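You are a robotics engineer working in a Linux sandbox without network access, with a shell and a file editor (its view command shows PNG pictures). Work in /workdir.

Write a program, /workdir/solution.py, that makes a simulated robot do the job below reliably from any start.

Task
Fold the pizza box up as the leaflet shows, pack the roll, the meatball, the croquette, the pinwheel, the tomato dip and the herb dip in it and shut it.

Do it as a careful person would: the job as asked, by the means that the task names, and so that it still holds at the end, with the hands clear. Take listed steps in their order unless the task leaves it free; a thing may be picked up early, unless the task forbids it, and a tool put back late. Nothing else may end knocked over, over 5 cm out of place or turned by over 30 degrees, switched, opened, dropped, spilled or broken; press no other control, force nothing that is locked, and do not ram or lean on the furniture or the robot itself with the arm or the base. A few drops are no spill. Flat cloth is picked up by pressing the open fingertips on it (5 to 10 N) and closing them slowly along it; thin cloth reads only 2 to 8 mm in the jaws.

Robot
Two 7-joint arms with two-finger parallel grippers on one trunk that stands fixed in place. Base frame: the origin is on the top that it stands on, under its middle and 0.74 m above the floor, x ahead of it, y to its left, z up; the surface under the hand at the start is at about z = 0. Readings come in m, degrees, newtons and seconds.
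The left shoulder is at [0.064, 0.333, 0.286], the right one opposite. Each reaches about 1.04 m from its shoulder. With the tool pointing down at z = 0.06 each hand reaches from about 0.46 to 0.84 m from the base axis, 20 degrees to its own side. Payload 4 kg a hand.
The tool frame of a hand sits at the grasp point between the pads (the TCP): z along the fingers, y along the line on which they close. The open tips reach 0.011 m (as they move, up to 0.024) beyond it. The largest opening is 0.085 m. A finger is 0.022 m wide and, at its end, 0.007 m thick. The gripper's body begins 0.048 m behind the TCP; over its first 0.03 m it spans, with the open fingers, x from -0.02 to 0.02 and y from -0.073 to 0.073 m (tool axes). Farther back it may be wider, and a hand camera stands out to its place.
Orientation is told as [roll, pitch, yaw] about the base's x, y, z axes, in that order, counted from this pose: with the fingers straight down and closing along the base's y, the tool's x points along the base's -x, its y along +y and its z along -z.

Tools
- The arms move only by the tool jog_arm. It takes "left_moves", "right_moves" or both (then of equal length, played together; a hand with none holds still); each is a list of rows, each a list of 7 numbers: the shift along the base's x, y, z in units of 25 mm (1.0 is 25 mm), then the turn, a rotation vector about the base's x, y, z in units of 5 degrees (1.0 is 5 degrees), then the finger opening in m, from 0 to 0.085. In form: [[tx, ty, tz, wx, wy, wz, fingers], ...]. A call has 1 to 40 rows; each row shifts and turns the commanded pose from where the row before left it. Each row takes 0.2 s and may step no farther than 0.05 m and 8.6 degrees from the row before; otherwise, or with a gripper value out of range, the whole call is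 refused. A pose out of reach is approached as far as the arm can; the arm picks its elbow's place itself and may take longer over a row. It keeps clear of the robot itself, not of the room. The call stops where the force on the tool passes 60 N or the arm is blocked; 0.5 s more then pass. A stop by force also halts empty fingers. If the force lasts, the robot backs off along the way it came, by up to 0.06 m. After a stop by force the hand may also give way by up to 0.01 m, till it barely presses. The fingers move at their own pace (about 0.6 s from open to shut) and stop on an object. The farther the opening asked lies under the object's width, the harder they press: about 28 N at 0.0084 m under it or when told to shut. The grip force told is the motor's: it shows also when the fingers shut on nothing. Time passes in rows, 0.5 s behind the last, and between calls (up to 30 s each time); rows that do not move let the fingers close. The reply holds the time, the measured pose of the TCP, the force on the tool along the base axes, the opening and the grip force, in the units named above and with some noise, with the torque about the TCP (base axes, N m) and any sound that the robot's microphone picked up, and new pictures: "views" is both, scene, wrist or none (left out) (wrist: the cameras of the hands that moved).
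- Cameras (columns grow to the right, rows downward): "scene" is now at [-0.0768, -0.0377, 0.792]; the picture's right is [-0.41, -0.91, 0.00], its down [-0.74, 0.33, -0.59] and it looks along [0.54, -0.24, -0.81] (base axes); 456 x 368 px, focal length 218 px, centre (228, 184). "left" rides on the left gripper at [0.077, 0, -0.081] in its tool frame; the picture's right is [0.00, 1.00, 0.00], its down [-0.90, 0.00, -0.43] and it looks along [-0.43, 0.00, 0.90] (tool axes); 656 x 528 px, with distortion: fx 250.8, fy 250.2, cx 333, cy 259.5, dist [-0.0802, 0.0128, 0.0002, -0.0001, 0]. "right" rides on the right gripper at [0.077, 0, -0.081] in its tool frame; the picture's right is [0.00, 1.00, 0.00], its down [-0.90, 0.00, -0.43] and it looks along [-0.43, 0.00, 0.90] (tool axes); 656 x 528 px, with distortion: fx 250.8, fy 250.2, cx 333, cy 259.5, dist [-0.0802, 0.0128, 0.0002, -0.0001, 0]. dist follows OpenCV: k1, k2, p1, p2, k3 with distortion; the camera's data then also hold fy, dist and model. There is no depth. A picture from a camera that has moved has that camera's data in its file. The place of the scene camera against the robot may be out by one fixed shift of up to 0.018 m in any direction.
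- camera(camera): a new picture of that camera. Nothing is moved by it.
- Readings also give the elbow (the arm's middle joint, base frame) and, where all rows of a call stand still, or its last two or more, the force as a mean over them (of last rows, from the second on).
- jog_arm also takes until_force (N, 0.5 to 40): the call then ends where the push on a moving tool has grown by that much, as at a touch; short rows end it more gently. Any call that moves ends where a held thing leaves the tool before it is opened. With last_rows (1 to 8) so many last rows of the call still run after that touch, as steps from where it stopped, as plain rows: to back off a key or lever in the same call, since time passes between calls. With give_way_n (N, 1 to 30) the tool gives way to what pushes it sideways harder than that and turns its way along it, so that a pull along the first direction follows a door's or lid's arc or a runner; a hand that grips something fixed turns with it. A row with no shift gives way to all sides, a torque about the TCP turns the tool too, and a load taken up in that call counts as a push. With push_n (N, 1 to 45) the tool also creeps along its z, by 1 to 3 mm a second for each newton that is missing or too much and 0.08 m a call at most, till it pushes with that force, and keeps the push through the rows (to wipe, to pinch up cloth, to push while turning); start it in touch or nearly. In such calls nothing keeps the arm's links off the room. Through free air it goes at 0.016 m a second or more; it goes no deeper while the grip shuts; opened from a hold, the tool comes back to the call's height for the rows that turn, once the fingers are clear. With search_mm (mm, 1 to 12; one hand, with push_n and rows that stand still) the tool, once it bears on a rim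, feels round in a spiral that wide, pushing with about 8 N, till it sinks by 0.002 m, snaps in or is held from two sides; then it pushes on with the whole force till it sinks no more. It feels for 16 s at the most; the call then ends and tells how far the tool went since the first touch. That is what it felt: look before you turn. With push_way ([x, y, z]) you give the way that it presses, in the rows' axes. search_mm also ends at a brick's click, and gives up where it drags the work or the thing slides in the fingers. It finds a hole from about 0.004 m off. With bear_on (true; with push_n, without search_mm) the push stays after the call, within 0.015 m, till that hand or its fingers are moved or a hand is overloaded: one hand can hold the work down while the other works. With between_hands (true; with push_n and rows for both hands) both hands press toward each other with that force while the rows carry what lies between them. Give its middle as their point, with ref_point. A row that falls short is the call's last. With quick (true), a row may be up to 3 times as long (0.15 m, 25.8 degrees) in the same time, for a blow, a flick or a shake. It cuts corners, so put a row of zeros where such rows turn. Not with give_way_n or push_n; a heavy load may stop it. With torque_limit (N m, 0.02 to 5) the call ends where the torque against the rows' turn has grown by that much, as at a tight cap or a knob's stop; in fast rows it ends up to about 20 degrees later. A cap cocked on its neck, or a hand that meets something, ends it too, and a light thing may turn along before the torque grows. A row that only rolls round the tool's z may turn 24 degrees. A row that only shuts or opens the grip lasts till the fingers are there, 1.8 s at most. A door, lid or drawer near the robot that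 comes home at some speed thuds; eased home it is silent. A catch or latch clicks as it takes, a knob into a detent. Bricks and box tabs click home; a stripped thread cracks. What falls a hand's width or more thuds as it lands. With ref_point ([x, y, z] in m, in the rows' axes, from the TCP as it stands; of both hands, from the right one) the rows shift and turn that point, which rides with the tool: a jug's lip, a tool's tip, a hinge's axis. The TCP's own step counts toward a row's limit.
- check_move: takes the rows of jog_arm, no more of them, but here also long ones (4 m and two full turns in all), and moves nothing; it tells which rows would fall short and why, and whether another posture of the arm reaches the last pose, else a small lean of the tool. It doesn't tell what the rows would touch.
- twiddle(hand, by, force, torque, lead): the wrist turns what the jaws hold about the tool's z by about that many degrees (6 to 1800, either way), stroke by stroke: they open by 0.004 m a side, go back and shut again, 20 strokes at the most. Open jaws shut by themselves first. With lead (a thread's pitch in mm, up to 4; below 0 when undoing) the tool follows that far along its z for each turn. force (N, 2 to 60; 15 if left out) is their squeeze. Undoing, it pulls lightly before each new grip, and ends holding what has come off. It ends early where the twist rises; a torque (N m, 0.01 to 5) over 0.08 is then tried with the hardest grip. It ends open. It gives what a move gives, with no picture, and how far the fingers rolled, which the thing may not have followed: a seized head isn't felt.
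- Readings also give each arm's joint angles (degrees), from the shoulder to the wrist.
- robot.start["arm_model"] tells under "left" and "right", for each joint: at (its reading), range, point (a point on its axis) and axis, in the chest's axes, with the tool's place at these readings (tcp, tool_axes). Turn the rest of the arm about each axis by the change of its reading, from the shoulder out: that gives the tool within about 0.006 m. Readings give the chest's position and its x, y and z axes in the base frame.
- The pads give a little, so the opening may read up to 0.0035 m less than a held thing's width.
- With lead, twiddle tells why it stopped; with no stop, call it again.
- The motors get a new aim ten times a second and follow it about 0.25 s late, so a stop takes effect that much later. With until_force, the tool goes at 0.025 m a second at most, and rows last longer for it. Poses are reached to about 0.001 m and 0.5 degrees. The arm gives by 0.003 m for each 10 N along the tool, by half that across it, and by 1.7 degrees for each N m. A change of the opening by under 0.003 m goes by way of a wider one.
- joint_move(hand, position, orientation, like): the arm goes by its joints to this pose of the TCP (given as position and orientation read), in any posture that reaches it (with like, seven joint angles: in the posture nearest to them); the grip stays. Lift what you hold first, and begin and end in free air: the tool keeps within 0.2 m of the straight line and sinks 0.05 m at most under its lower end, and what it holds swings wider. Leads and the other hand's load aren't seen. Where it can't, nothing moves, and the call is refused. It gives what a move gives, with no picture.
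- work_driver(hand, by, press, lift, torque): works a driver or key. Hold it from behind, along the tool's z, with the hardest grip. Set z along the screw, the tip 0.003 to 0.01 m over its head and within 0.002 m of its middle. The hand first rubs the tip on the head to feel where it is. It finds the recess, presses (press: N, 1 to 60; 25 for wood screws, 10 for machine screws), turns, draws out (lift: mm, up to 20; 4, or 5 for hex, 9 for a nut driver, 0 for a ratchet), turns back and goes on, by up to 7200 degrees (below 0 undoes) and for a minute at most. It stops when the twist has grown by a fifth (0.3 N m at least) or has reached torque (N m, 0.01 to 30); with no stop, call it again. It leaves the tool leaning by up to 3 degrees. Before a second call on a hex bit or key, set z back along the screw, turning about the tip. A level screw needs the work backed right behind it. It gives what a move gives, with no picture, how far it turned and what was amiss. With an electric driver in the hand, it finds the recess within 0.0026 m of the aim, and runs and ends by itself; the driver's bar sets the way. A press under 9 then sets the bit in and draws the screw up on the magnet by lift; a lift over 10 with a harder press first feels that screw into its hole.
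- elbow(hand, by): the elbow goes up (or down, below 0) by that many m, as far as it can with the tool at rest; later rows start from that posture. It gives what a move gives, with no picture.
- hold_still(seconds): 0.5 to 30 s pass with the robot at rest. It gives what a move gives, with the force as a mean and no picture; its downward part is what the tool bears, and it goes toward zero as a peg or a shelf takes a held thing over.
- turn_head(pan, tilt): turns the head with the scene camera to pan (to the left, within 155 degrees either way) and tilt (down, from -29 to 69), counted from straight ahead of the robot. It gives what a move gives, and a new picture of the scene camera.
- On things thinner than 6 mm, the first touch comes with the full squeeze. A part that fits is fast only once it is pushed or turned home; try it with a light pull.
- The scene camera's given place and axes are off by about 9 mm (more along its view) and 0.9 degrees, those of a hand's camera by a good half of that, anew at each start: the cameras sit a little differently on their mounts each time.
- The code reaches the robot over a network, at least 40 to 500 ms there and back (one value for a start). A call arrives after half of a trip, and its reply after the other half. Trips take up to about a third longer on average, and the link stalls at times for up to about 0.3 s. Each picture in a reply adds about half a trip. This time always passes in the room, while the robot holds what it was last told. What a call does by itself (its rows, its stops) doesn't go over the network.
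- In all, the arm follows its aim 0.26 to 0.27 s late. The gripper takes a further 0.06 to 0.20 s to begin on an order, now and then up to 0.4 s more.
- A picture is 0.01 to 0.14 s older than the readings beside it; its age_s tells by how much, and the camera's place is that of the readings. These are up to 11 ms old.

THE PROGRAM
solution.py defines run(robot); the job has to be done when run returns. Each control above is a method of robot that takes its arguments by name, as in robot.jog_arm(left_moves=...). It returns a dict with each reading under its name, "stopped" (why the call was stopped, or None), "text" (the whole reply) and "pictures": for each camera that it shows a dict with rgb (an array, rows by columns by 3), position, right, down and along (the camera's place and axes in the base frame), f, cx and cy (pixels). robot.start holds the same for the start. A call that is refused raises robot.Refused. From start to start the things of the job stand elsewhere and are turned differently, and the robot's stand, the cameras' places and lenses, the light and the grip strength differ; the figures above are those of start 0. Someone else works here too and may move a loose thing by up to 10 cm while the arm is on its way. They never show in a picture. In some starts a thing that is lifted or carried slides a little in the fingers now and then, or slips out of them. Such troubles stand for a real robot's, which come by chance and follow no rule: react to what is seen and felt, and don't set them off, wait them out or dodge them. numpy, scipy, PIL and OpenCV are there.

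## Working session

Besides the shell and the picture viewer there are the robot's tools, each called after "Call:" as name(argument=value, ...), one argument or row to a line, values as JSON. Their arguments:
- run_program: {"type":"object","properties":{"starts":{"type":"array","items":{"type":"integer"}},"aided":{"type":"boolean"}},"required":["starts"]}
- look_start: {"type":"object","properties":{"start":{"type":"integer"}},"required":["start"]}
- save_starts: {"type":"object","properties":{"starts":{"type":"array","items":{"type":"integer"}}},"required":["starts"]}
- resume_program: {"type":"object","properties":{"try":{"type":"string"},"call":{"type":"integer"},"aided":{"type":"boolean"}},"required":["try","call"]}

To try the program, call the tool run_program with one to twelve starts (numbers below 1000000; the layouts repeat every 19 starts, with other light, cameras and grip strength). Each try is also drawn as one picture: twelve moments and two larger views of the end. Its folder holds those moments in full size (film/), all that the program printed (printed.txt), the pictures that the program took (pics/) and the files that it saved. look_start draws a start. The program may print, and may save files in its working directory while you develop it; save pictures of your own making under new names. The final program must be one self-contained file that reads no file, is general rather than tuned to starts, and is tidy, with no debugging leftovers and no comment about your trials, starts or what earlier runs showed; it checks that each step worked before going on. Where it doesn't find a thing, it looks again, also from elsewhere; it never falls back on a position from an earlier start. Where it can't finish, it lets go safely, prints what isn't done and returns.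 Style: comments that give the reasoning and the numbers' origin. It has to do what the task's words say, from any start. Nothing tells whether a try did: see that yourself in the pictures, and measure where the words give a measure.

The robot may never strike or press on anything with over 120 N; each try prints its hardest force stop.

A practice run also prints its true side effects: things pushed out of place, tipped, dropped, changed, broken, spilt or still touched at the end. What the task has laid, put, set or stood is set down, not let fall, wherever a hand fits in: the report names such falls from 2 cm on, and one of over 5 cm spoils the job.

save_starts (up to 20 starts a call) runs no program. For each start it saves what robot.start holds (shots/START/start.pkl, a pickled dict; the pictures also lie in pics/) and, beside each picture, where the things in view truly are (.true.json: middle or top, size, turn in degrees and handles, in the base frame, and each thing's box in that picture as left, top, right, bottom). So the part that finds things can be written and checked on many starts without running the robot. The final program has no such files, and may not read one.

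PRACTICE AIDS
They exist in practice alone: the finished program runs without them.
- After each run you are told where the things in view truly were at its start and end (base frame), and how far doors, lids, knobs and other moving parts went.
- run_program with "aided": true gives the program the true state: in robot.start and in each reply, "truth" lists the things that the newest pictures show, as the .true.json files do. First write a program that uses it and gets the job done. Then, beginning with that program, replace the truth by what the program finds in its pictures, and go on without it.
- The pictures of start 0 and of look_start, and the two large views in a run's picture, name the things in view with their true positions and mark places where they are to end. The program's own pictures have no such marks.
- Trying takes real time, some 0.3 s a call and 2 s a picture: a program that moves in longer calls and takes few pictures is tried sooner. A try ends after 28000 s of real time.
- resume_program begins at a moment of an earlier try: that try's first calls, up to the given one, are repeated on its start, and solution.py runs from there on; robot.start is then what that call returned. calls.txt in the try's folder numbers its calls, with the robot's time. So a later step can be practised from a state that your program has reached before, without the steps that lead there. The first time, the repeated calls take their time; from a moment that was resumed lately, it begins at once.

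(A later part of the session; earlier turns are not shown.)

```bash
cd /workdir && cat dev/harness.py dev/x.py dev/e7.py dev/e8.py
```

```text
# ---- development harness
import pickle, sys, time
np.set_printoptions(precision=1,suppress=True,linewidth=200)
_log=open('log.txt','w')
def note(*a): print(*[round(float(x),1) if isinstance(x,(float,np.floating)) else x for x in a],file=_log,flush=True)
class Spy:
    def __init__(s,robot): s.r=robot; s.start=robot.start; s.Refused=robot.Refused; s.n=0; s.job=None; s.pics=[]
    def __getattr__(s,name):
        def call(**kw):
            s.n+=1
            try: r=getattr(s.r,name)(**kw)
            except s.Refused as e:
                note(f'#{s.n} REFUSED',name,e); raise
            if name in('jog_arm','joint_move'):
                j=s.job; j.arms.reply=r; f=sys._getframe(1)
                while f.f_locals.get('self') is j.arms: f=f.f_back
                B=j.box or Frame((0,0),0); t=f'#{s.n} {r["clock"]:.0f}s {f.f_code.co_name} '
                quiet=True
                for h in HANDS:
                    if h+'_moves' in kw or kw.get('hand')==h:
                        m=j.arms.measured(h); F=B.R.T@j.arms.force(h)
                        t+=f'{h[0]}{B.local(m.tip)} '+(f'e{B.R.T@(m.tip-j.arms.told[h].tip)} w{m.w:.1f} F{F} ' if name=='jog_arm' else f'JM{np.round(j.arms.joints(h)).astype(int)}')
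                        quiet&=norm(F)<2 or (f.f_code.co_name=='press' and norm(F)<37)
                ex=[l[:120] for l in r['text'].split('\n') if not l.startswith(('left_','right_','clock','chest','head','stops so')) and 'joints allow' not in l]
                note(('.' if quiet and not ex else '')+t,*ex)
            for c,p in (r.get('pictures') or {}).items():
                cv2.imwrite(f'v{s.n:03d}_{c}.png',p['rgb'][:,:,::-1])
                pickle.dump(dict(cam={k:v for k,v in p.items() if k!='rgb'},truth=r.get('truth'),reply={k:v for k,v in s.job.arms.reply.items() if k not in('pictures','truth')}),open(f'v{s.n:03d}_{c}.pkl','wb'))
            return r
        return call
_last={}
def true_frame(seen):
    b=seen.get('pizza box')
    if not b: return None
    P=[(vec(0,-1.75),b['centre'])]+[(vec(*v),seen['pizza box '+n][k]) for n,k,v in (('inside','top',(0,0)),('left side','pivot',(-96.5,-1.75)),('right side','pivot',(96.5,-1.75)),('front wall','pivot',(0,-78.2)),('back wall','pivot',(0,74.7))) if 'pizza box '+n in seen]
    a=np.array([p[0] for p in P]);c=np.array([p[1][:2] for p in P])*1000
    ys=b['yaw']+np.linspace(-.5,.5,21); e=[np.var(c-a@turn(Z,y)[:2,:2].T,0).sum()+.1*(y-b['yaw'])**2 for y in ys]; y=ys[np.argmin(e)]
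    return Frame((c-a@turn(Z,y)[:2,:2].T).mean(0),y)
def true_look(job,*cams):
    seen={}
    for c in cams: seen.update({t['name']:t for t in job.robot.camera(camera=c).get('truth') or []})
    for c in ('scene','left','right'):
        if 'pizza box' not in seen and c not in cams: seen.update({t['name']:t for t in job.robot.camera(camera=c).get('truth') or []})
    t=' '.join(f"{''.join(x[0] for x in n.split()[2:]).upper()}={v['now']:.0f}" for n,v in sorted(seen.items()) if 'now' in v and n.startswith('pizza') and abs(v['now']-_last.get(n,0))>1.5 and not _last.update({n:v['now']}))
    F=true_frame(seen) or job.box; b=seen.get('pizza box',{'tilt':'?'})
    note(f'#{job.robot.n} LOOK',t,F.origin[:2],F.yaw,f"tilt{b['tilt']}" if b['tilt'] else '')
    return F,seen
def _relocate(self,hand): self.box=true_look(self,hand)[0]
if not hasattr(Job,'relocate'): Job.relocate=_relocate
_hist={}
def _plain(x):
    if isinstance(x,Pose): return ('__P',tuple(x))
    if isinstance(x,dict): return {k:_plain(v) for k,v in x.items()}
    if isinstance(x,list): return [_plain(v) for v in x]
    if type(x).__name__ in globals() and hasattr(x,'__dict__'): return ('__O',type(x).__name__,{k:_plain(v) for k,v in x.__dict__.items() if k not in('robot','reply','arms')})
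    return x
def _unplain(x,job):
    if isinstance(x,tuple) and len(x) and isinstance(x[0],str):
        if x[0]=='__P': return Pose(*x[1])
        if x[0]=='__O':
            o=object.__new__(globals()[x[1]]); o.__dict__.update(_unplain(x[2],job)); o.robot=job.robot; o.arms=job.arms; return o
    if isinstance(x,dict): return {k:_unplain(v,job) for k,v in x.items()}
    if isinstance(x,list): return [_unplain(v,job) for v in x]
    return x
def mark(job,name):
    note(f'==== {name} at call {job.robot.n}')
    _hist[job.robot.n]=pickle.dumps((job.robot.n,_plain(job)[2],_plain(job.arms)[2])); pickle.dump(_hist,open('hist.pkl','wb'))
def begin(robot):
    spy=Spy(robot); job=spy.job=Job(spy)
    if RESUME:
        import zlib
        spy.n,a,b=pickle.loads(zlib.decompress(RESUME)); job.__dict__.update(_unplain(a,job)); job.arms.__dict__.update(_unplain(b,job))
    return job
def run(robot):
    import traceback
    j=begin(robot)
    try: main(j,j.arms,*HANDS)
    except Exception as e: note('EXC',repr(e),[f'{f.name}:{f.lineno}' for f in traceback.extract_tb(e.__traceback__)][1:])
def precrease(self,name,length,spots,places,top=66):
    rising = [((length - 4) * cosd(a) + 1.5 * sind(a), max(2, length * sind(a) - 10.5)) for a in np.linspace(18, top, 7)]
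    variants = {(al,c):[pusher(crease(self.box,name,al),c,*p) for p in ((length+7,0),rising[-1])] for al in places for c in (0,180)}
    hand,(al,c)=self.prepare(variants,spots)
    self.approach(hand,variants[al,c][0]); self.relocate(hand)
    self.lift_edge(hand,crease(self.box,name,al),c,length,55,9); self.relocate(hand)
    fr=crease(self.box,name,al)
    self.arms.trace(hand,[pusher(fr,c,*p) for p in [(length+6,3)]+rising],pace=7,rest=1); self.relocate(hand)
    self.arms.trace(hand,[pusher(fr,c,length+6,20)],pace=9,rest=0); self.rise(hand); self.relocate(hand)
def jaw(fr,c,t,s,w,lean=35):
    bw=min(t,90)
    p=vec(40*cosd(bw)+(143-s)*cosd(t)+1.5*sind(t),0,1.5+40*sind(bw)+(143-s)*sind(t)-1.5*cosd(t))
    return hook(fr,c,p[0],p[2],w,lean)
def hook(fr,c,out,z,w,lean=35): return fr.pose(vec(out,0,z)-turn(Y,lean)@X*w/2,down(c,lean),w)
def clamp(j,side,c,t,out,r=105,deep=18,lean=8):
    bw=min(90,t-8)
    v=74.7+40*cosd(bw)+r*cosd(t); z=1.5+40*sind(bw)+r*sind(t)
    return pusher(j.box.child((93.5*side,v),90-90*side),c,out-deep*sind(lean),z-deep,lean)
def pair(j,steps):
    a=j.arms; best=None
    for s,cl,cr in itertools.product((1,-1),(0,180),(0,180)):
        r={'left':[clamp(j,s,cl,*p) for p in steps],'right':[clamp(j,-s,cr,*p) for p in steps]}
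        m=min(a.ease(h,r[h]+[at_height(r[h][0],j.floor)],arm_balls(OTHER[h],r[OTHER[h]])).min() for h in HANDS)
        if best is None or m>best[0]: best=(m,(s,cl,cr),r)
    note('pair',*best[:2]); return best[2]
def corner(j,side,c,t,r,out,drop=0):
    bw=min(90,t-8)
    v=74.7+40*cosd(bw)+r*cosd(t)+1.5*sind(t); z=1.5+40*sind(bw)+r*sind(t)-1.5*cosd(t)-drop
    T=turn(vec(0,cosd(38),-sind(38)),11.5*side)
    across=T@X*side*85
    first=vec(side*(93.5+out)-across[0],v,z)
    return j.box.pose(first+across/2+T@Y*11,T@down(c),85)
def precrease(self,name,length,spots,places,top=66):
    rising = [((length - 4) * cosd(a) + 1.5 * sind(a), max(2, length * sind(a) - 10.5)) for a in np.linspace(18, top, 7)]
    variants = {(al,c):[pusher(crease(self.box,name,al),c,*p) for p in ((length+7,0),rising[-1])] for al in places for c in (0,180)}
    hand,(al,c)=self.prepare(variants,spots)
    self.approach(hand,variants[al,c][0]); self.relocate(hand)
    self.lift_edge(hand,crease(self.box,name,al),c,length,55,9); self.relocate(hand)
    fr=crease(self.box,name,al)
    self.arms.trace(hand,[pusher(fr,c,*p) for p in [(length+6,3)]+rising],pace=7,rest=1); self.relocate(hand)
    self.arms.trace(hand,[pusher(fr,c,length+6,20)],pace=9,rest=0); self.rise(hand); self.relocate(hand)
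def jaw(fr,c,t,s,w,lean=35):
    bw=min(t,90)
    p=vec(40*cosd(bw)+(143-s)*cosd(t)+1.5*sind(t),0,1.5+40*sind(bw)+(143-s)*sind(t)-1.5*cosd(t))
    return hook(fr,c,p[0],p[2],w,lean)
def hook(fr,c,out,z,w,lean=35): return fr.pose(vec(out,0,z)-turn(Y,lean)@X*w/2,down(c,lean),w)
def main(j,a,L,R):
    h,o,c=R,L,90; fr=crease(j.box,'back wall')
    a.move(h,hook(fr,c,180,140,85),hook(fr,c,178,90,85))
    j.legs(h,[[jaw(fr,c,t,s,85) for t,s in ((30,6),(45,8),(60,12),(75,20),(92,30),(105,38),(120,45))]]); true_look(j,'scene'); mark(j,'up')
    def F(rho,beta,w,bite=0): return jaw(fr,c,rho+55,(w-32*sind(rho+beta)-2)/sind(rho)+bite,w)
    j.legs(h,[[F(65,50,85,4),F(60,70,76,4)],[F(50,95,56,2)],[jaw(fr,c,88,38,34)],[jaw(fr,c,70,28,18)],[jaw(fr,c,57,26,5)]*2])
    a.grip(h,75); true_look(j,'scene'); a.move(h,shifted(a.told[h],-60*a.told[h].R[:,2])); j.floor=200; j.rise(h); true_look(j,h,'scene'); mark(j,'flap')
def precrease(self,name,length,spots,places,top=66):
    rising = [((length - 4) * cosd(a) + 1.5 * sind(a), max(2, length * sind(a) - 10.5)) for a in np.linspace(18, top, 7)]
    variants = {(al,c):[pusher(crease(self.box,name,al),c,*p) for p in ((length+7,0),rising[-1])] for al in places for c in (0,180)}
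    hand,(al,c)=self.prepare(variants,spots)
    self.approach(hand,variants[al,c][0]); self.relocate(hand)
    self.lift_edge(hand,crease(self.box,name,al),c,length,55,9); self.relocate(hand)
    fr=crease(self.box,name,al)
    self.arms.trace(hand,[pusher(fr,c,*p) for p in [(length+6,3)]+rising],pace=7,rest=1); self.relocate(hand)
    self.arms.trace(hand,[pusher(fr,c,length+6,20)],pace=9,rest=0); self.rise(hand); self.relocate(hand)
def jaw(fr,c,t,s,w,lean=35):
    bw=min(t,90)
    p=vec(40*cosd(bw)+(143-s)*cosd(t)+1.5*sind(t),0,1.5+40*sind(bw)+(143-s)*sind(t)-1.5*cosd(t))
    return hook(fr,c,p[0],p[2],w,lean)
def hook(fr,c,out,z,w,lean=35): return fr.pose(vec(out,0,z)-turn(Y,lean)@X*w/2,down(c,lean),w)
def clamp(j,side,c,t,out,r=105,deep=18,lean=8):
    bw=min(90,t-8)
    v=74.7+40*cosd(bw)+r*cosd(t); z=1.5+40*sind(bw)+r*sind(t)
    return pusher(j.box.child((93.5*side,v),90-90*side),c,out-deep*sind(lean),z-deep,lean)
def pair(j,steps):
    a=j.arms; best=None
    for s,cl,cr in itertools.product((1,-1),(0,180),(0,180)):
        r={'left':[clamp(j,s,cl,*p) for p in steps],'right':[clamp(j,-s,cr,*p) for p in steps]}
        m=min(a.ease(h,r[h]+[at_height(r[h][0],j.floor)],arm_balls(OTHER[h],r[OTHER[h]])).min() for h in HANDS)
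        if best is None or m>best[0]: best=(m,(s,cl,cr),r)
    note('pair',*best[:2]); return best[2]
def corner(j,side,c,t,r,out,drop=0):
    bw=min(90,t-8)
    v=74.7+40*cosd(bw)+r*cosd(t)+1.5*sind(t); z=1.5+40*sind(bw)+r*sind(t)-1.5*cosd(t)-drop
    T=turn(vec(0,cosd(38),-sind(38)),11.5*side)
    across=T@X*side*85
    first=vec(side*(93.5+out)-across[0],v,z)
    return j.box.pose(first+across/2+T@Y*11,T@down(c),85)
def main(j,a,L,R):
    hold=j.box.pose((30,-75+11*cosd(14),43+11*sind(14)),down(270,14,270))
    def A(c): return [corner(j,-1,c,*p) for p in ((38,150,26,10),(45,143,26,16),(60,143,26,18),(75,143,26,20),(90,120,26),(105,114,26),(120,108,26),(130,105,26))]+[corner(j,-1,c,t,105,o) for t,o in ((130,5),(130,-9),(138,-9),(146,-9),(154,-9),(163,-9),(163,6))]
    def B(c): return [clamp(j,1,c,t,o,105,24,7) for t,o in ((130,30),(130,5),(130,-6),(138,-6),(146,-6),(154,-6),(163,-6),(163,10))]
    c=max((90,270),key=lambda c:a.ease(R,A(c)).min()); PA=A(c); PB=B(0)
    note(c,a.ease(R,PA[:8],arm_balls(L,[hold])),a.ease(L,[hold]+PB,arm_balls(R,PA[7:8])))
    j.make_way(R,[hold]); j.approach(L,hold); a.move(L,shifted(hold,4*Z)); j.press(L,hold,16); j.holder=L
    j.approach(R,PA[0]); a.move(R,PA[0]); j.legs(R,[PA[:5],PA[5:8]])
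    a.move(L,shifted(hold,15*Z)); j.relocate('scene')
    a.move(L,j.box.pose((140,-90,75),down(315,8,330)),PB[0]); true_look(j,'scene',L); mark(j,'both')
    def go(i,k,pace=6): a.trace_both({R:PA[7:][i:k],L:PB[i:k]},pace); true_look(j,'scene',L); mark(j,'leg')
    go(1,3); go(3,4); go(4,5); go(5,6); go(6,7); go(7,8)
    j.floor=130; j.rise(L); j.rise(R); j.relocate('scene'); mark(j,'tucked')
```

```bash
cd /workdir && for f in 3 4 5 6; do echo "--- e$f"; cat dev/e$f.py; done; cat geo.py; ls runs | tail -5; ls runs/050*; ls pics | head -50; df -h . | tail -1
```

```text
--- e3
def run(robot):
    g=Rig(robot); L,R='left','right'; g.n=54
    p,Q,w=g.cmd[R]; g.cmd[R]=(p-A(0,0,15.6),Q,w)
    g.look(R,fix=True)
    def pose(f,tilt):
        return (A(*f)+ry(-tilt)@A(-11,0,0),ry(-tilt)@down(0),0)
    tilt=30
    g.go(L,pose((-145,0,25),tilt),pose((-140,0,13),tilt))
    for a in (60,75,90,105,120,135,150):
        r=30
        g.go(L,pose((-135,0,13),tilt),*[pose((-96.5-r*cosd(b)-1.5*sind(b),0,1.5+r*sind(b)-1.5*cosd(b)),tilt) for b in range(30,a+1,15)],step=6,rest=5,tag=str(a))
        g.look(R)
        g.go(L,*[pose((-96.5-r*cosd(b)-1.5*sind(b),0,1.5+r*sind(b)-1.5*cosd(b)),tilt) for b in range(a,29,-15)],pose((-140,0,13),tilt),step=6)
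        g.look(R)
    robot.hold_still(seconds=30); g.n+=1
    g.look(R)
--- e4
def run(robot):
    g=Rig(robot); L,R='left','right'
    def shot(n):
        r=robot.camera(camera=L); g.n+=1; pickle.dump((r['pictures'][L],g.meas(R)),open(n+'.pkl','wb'))
    g.post(L,(330,120,200),rz(20)@ry(40)@down(0)); shot('post')
    g.post(L,(150,230,330),rz(45)@ry(45)@down(0)) if 0 else None
    g.post(L,(550,40,250),down(-90))
    Q=rx(80)@down(90)
    g.post(R,(550,0,130),Q)
    g.go(R,(None,None,0),rest=3)
    shot('shut'); g.go(R,(None,None,40),rest=3); shot('w40'); g.go(R,(None,None,85),rest=3); shot('open')
    g.go(R,((550,0,110),rx(80)@down(0),0),rest=3); shot('side')
    g.go(R,((550,-150,110),)); g.post(R,(350,-150,150),down(0));g.post(L,(350,100,150),down(0))
    for d in ((0,1,0),(-1,0.3,0),(-1,-.2,0)):
        r=robot.check_move(right_moves=[[*(float(x) for x in A(*d)*.4),0,0,0,0]]*40); log(r['text'][:500]); g.n+=1
    g.go(R,((400,-500,250),))
    g.go(L,((330,-300,30),))
    for d in ((-1,-.1,0),(-1,.8,0)):
        r=robot.check_move(left_moves=[[*(float(x) for x in A(*d)*.4),0,0,0,0]]*40); log(r['text'][:500]); g.n+=1
    g.go(L,((250,-130,150),rz(-40)@ry(30)@down(0))); shot('post2')
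--- e5
def run(robot):
    j=begin(robot); a=j.arms; L,R=HANDS
    a.room[0,1]=-900
    j.box,T=true_look(j,'scene')
    j.park(R)
    for n,to in (('tomato dip',(390,120)),('herb dip',(390,210))):
        p=np.array(T[n]['centre'])*1000
        g=Pose(vec(p[0],p[1],10),down(0),70)
        j.approach(L,g); a.move(L,g); note('w',a.grip(L,0)); z=a.told[L].tip[2]; j.rise(L)
        q=Pose(vec(*to,z+.5),down(0),0)
        j.approach(L,q); a.move(L,q); a.grip(L,70); j.rise(L)
    mark(j,'dips')
    j.slide(L,(0,0),180,Frame((290,-115),190))
    mark(j,'slid')
    spots=[(u,v) for u in (-45,0,45) for v in (-25,25)]
    j.fold_flat('left side',39.5,160,[s for s in spots if s[0]>=0],(-25,25)); mark(j,'ls')
    j.fold_flat('right side',39.5,160,[s for s in spots if s[0]<=0],(-25,25)); mark(j,'rs')
    for s,e in ((1,-1),(-1,-1),(-1,1),(1,1)):
        j.fold_ear(s,e,160); mark(j,'ear')
--- e6
def precrease(self,name,length,spots,places,top=66):
    rising = [((length - 4) * cosd(a) + 1.5 * sind(a), max(2, length * sind(a) - 10.5)) for a in np.linspace(18, top, 7)]
    variants = {(al,c):[pusher(crease(self.box,name,al),c,*p) for p in ((length+7,0),rising[-1])] for al in places for c in (0,180)}
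    hand,(al,c)=self.prepare(variants,spots)
    self.approach(hand,variants[al,c][0]); self.relocate(hand)
    self.lift_edge(hand,crease(self.box,name,al),c,length,55,9); self.relocate(hand)
    fr=crease(self.box,name,al)
    self.arms.trace(hand,[pusher(fr,c,*p) for p in [(length+6,3)]+rising],pace=7,rest=1); self.relocate(hand)
    self.arms.trace(hand,[pusher(fr,c,length+6,20)],pace=9,rest=0); self.rise(hand); self.relocate(hand)
def jaw(fr,c,t,s,w,lean=35):
    bw=min(t,90)
    p=vec(40*cosd(bw)+(143-s)*cosd(t)+1.5*sind(t),0,1.5+40*sind(bw)+(143-s)*sind(t)-1.5*cosd(t))
    return hook(fr,c,p[0],p[2],w,lean)
def hook(fr,c,out,z,w,lean=35): return fr.pose(vec(out,0,z)-turn(Y,lean)@X*w/2,down(c,lean),w)
def clamp(j,side,c,t,out,r=105,deep=18,lean=8):
    bw=min(90,t-8)
    v=74.7+40*cosd(bw)+r*cosd(t); z=1.5+40*sind(bw)+r*sind(t)
    return pusher(j.box.child((93.5*side,v),90-90*side),c,out-deep*sind(lean),z-deep,lean)
def pair(j,steps):
    a=j.arms; best=None
    for s,cl,cr in itertools.product((1,-1),(0,180),(0,180)):
        r={'left':[clamp(j,s,cl,*p) for p in steps],'right':[clamp(j,-s,cr,*p) for p in steps]}
        m=min(a.ease(h,r[h]+[at_height(r[h][0],j.floor)],arm_balls(OTHER[h],r[OTHER[h]])).min() for h in HANDS)
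        if best is None or m>best[0]: best=(m,(s,cl,cr),r)
    note('pair',*best[:2]); return best[2]
def corner(j,side,c,t,r,out,drop=0):
    bw=min(90,t-8)
    v=74.7+40*cosd(bw)+r*cosd(t)+1.5*sind(t); z=1.5+40*sind(bw)+r*sind(t)-1.5*cosd(t)-drop
    T=turn(vec(0,cosd(38),-sind(38)),11.5*side)
    across=T@X*side*85
    first=vec(side*(93.5+out)-across[0],v,z)
    return j.box.pose(first+across/2+T@Y*11,T@down(c),85)
def main(j,a,L,R):
    h,o=R,L; fr=crease(j.box,'back wall')
    def T(c,t,r=132): return pusher(fr,c,-r*cosd(t)+1.5*sind(t),41.6+r*sind(t)+1.5*cosd(t),0)
    c=max((0,180),key=lambda c:a.ease(h,[T(c,25),T(c,0)]).min())
    j.make_way(o,[T(c,25)]); j.approach(h,T(c,25)); a.move(h,T(c,22))
    for leg in ([14],[10],[5],[0],[-2],[-4],[25]):
        a.trace(h,[T(c,t) for t in leg],pace=6); true_look(j,'scene',o); mark(j,'leg')
        if norm(a.force(h))>25: return
    for _ in range(2): j.robot.hold_still(seconds=30); s=true_look(j,'scene',o)[1]; note([(k[10:],v['now']) for k,v in s.items() if 'now' in v])
import json,numpy as np,cv2
def loadpic(path):
    c=json.load(open(path[:-4]+'.json')); c={k:(np.array(v) if isinstance(v,list) else v) for k,v in c.items()}
    c['rgb']=cv2.imread(path)[:,:,::-1].copy(); return c
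def project(c,P):
    d=np.asarray(P,float)-c['position']
    z=d@c['along'];x=d@c['right']/z;y=d@c['down']/z
    if c.get('dist') is not None:
        k1,k2,p1,p2,k3=c['dist'];r2=x*x+y*y;k=1+k1*r2+k2*r2*r2+k3*r2**3
        x,y=x*k+2*p1*x*y+p2*(r2+2*x*x),y*k+p1*(r2+2*y*y)+2*p2*x*y
    return np.stack([c['cx']+c['f']*x,c['cy']+c.get('fy',c['f'])*y],-1)
def ortho(c,o,yaw,xr,yr,res,z=0.003):
    xs=np.arange(xr[0],xr[1],res);ys=np.arange(yr[1],yr[0],-res)
    X,Y=np.meshgrid(xs,ys);a=np.radians(yaw)
    P=np.stack([o[0]+X*np.cos(a)-Y*np.sin(a),o[1]+X*np.sin(a)+Y*np.cos(a),X*0+z],-1)
    uv=project(c,P).astype(np.float32)
    uv[((P-c['position'])@c['along'])<0.01]=-100
    return cv2.remap(c['rgb'],uv[...,0],uv[...,1],cv2.INTER_CUBIC)
046_start17
047_start17
048_start17
049_start17
050_start17
calls.txt
film
film.png
hist.pkl
log.txt
pics
printed.txt
solution.py
v545_scene.pkl
v545_scene.png
v546_left.pkl
v546_left.png
v548_scene.pkl
v548_scene.png
v549_left.pkl
v549_left.png
v551_scene.pkl
v551_scene.png
v552_left.pkl
v552_left.png
v554_scene.pkl
v554_scene.png
v555_left.pkl
v555_left.png
v557_scene.pkl
v557_scene.png
v558_left.pkl
v558_left.png
v560_scene.pkl
v560_scene.png
v561_left.pkl
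v561_left.png
v563_scene.pkl
v563_scene.png
v564_left.pkl
v564_left.png
v566_scene.pkl
v566_scene.png
v567_left.pkl
v567_left.png
v569_scene.pkl
v569_scene.png
v570_left.pkl
v570_left.png
blank.png
g.png
last.png
leaf.png
leaf2.png
maps.png
ortho.png
scenes.png
/dev/vda        252G  2.0G   80G   3% /
```

View /workdir/pics/maps.png

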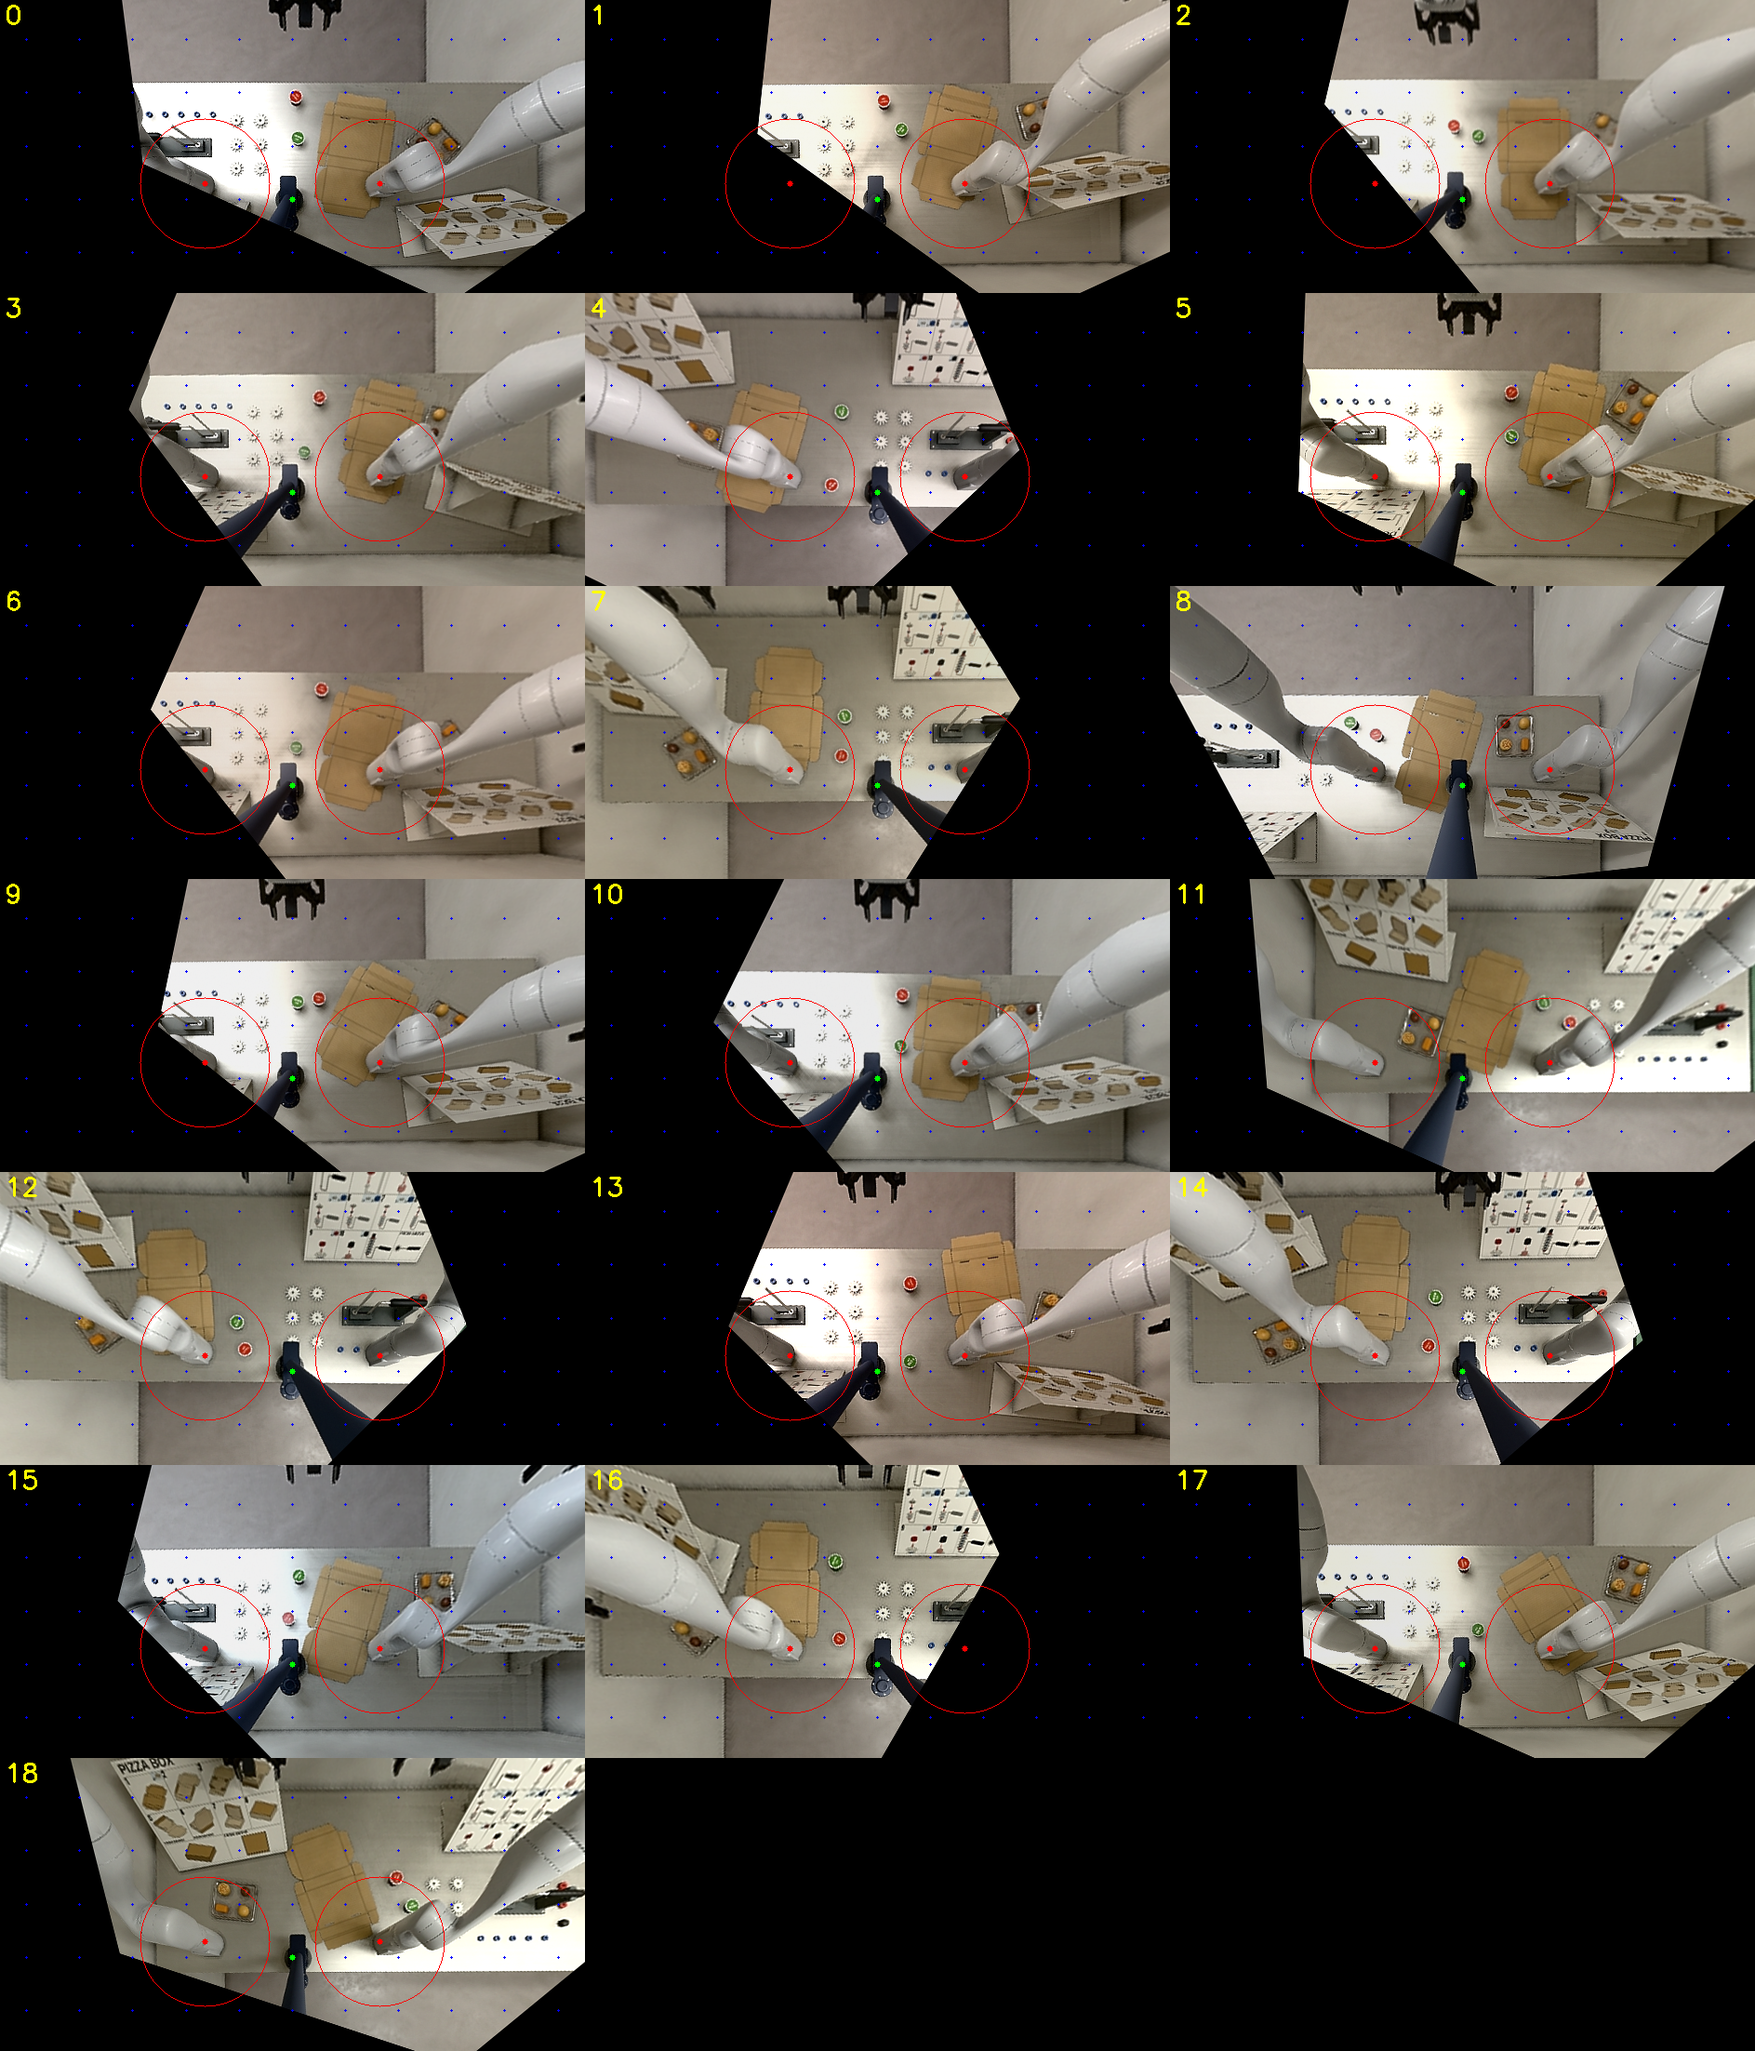

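```bash
cd /workdir && python3 - <<'P'
import json,glob,pickle,numpy as np
for n in (0,4,7,8,11,14,18):
    seen={}
    for f in glob.glob(f'shots/{n}/**/*.true.json',recursive=True):
        d=json.load(open(f)); d=d if isinstance(d,list) else d.get('things',d)
        for t in d: seen[t['name']]=t
    s=pickle.load(open(f'shots/{n}/start.pkl','rb'))
    print(n,[np.round(np.array(s[h+'_position'])*1000).astype(int).tolist() for h in('left','right')],s['head pan, tilt'])
    if n==0: print(list(seen))
    for k,t in seen.items():
        if 'leaf' in k or 'press'==k[-5:] : print('   ',{a:b for a,b in t.items() if a not in('box',)})
P
cat maps.py | head -30; tail -5 runs/050_start17/calls.txt | cut -c1-200
```

```text
0 [[372, -53, 324], [206, -782, 239]] [-24.3, 53.9]
['pizza box', 'roll', 'pizza box inside', 'meatball', 'croquette', 'pinwheel', 'tomato dip', 'herb dip', 'baking tray', 'pizza box right front ear', 'pizza box right side', 'pizza box leaflet', 'pin wheel', 'pizza box front wall', 'pizza box wall top', 'pizza box inner wall']
    {'name': 'pizza box leaflet', 'centre': [-0.082, -0.623, 0.133], 'size': [0.42, 0.193, 0.265], 'yaw': 100.0, 'tilt': 0, 'foot_top_z': [0.0, 0.265]}
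4 [[64, 802, 292], [376, 6, 292]] [43.0, 66.6]
    {'name': 'dough docker leaflet', 'centre': [0.499, -0.26, 0.133], 'size': [0.42, 0.193, 0.265], 'yaw': -90.0, 'tilt': 0, 'foot_top_z': [0.0, 0.265]}
7 [[406, 478, 272], [370, 65, 289]] [57.7, 65.4]
8 [[420, 187, 319], [507, -195, 246]] [6.3, 68.8]
11 [[443, 124, 279], [459, -291, 323]] [-24.1, 63.7]
    {'name': 'pizza box leaflet', 'centre': [0.494, 0.236, 0.133], 'size': [0.42, 0.193, 0.265], 'yaw': -99.0, 'tilt': 0, 'foot_top_z': [0.0, 0.265]}
14 [[409, 504, 282], [376, 12, 251]] [40.9, 68.8]
    {'name': 'pizza box leaflet', 'centre': [0.415, 0.743, 0.133], 'size': [0.42, 0.193, 0.265], 'yaw': -71.0, 'tilt': 0, 'foot_top_z': [0.0, 0.265]}
18 [[450, 97, 264], [453, -301, 272]] [-18.3, 56.3]
    {'name': 'pizza box leaflet', 'centre': [0.467, 0.262, 0.133], 'size': [0.42, 0.193, 0.265], 'yaw': -80.0, 'tilt': 0, 'foot_top_z': [0.0, 0.265]}
from geo import *
import pickle
out=[]
res=0.0035
for s in range(19):
    st=pickle.load(open(f'shots/{s}/start.pkl','rb'))
    im=ortho(st['pictures']['scene'],[0,0],-90,(-1.1,1.1),(-0.35,0.75),res,0)
    im=cv2.convertScaleAbs(im,alpha=130/np.median(im[im>0]))
    px=lambda x,y:(int((-y+1.1)/res),int((0.75-x)/res))
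    for y in (-.33,.33): cv2.circle(im,px(.06,y),int(.245/res),(255,0,0),1);cv2.circle(im,px(.06,y),3,(255,0,0),-1)
    for x in np.arange(-.2,.71,.2):
        for y in np.arange(-1,1.01,.2): cv2.circle(im,px(x,y),1,(0,0,255),-1)
    cv2.circle(im,px(0,0),3,(0,255,0),-1)
    cv2.putText(im,str(s),(5,25),0,.9,(255,255,0),2)
    out.append(im)
out+= [out[0]*0]*2
cv2.imwrite('pics/maps.png',np.vstack([np.hstack(out[i*3:i*3+3]) for i in range(7)])[:,:,::-1])
566 1178.1 s camera
567 1178.3 s camera
568 1209.1 s hold_still
569 1209.2 s camera
570 1209.5 s camera
```

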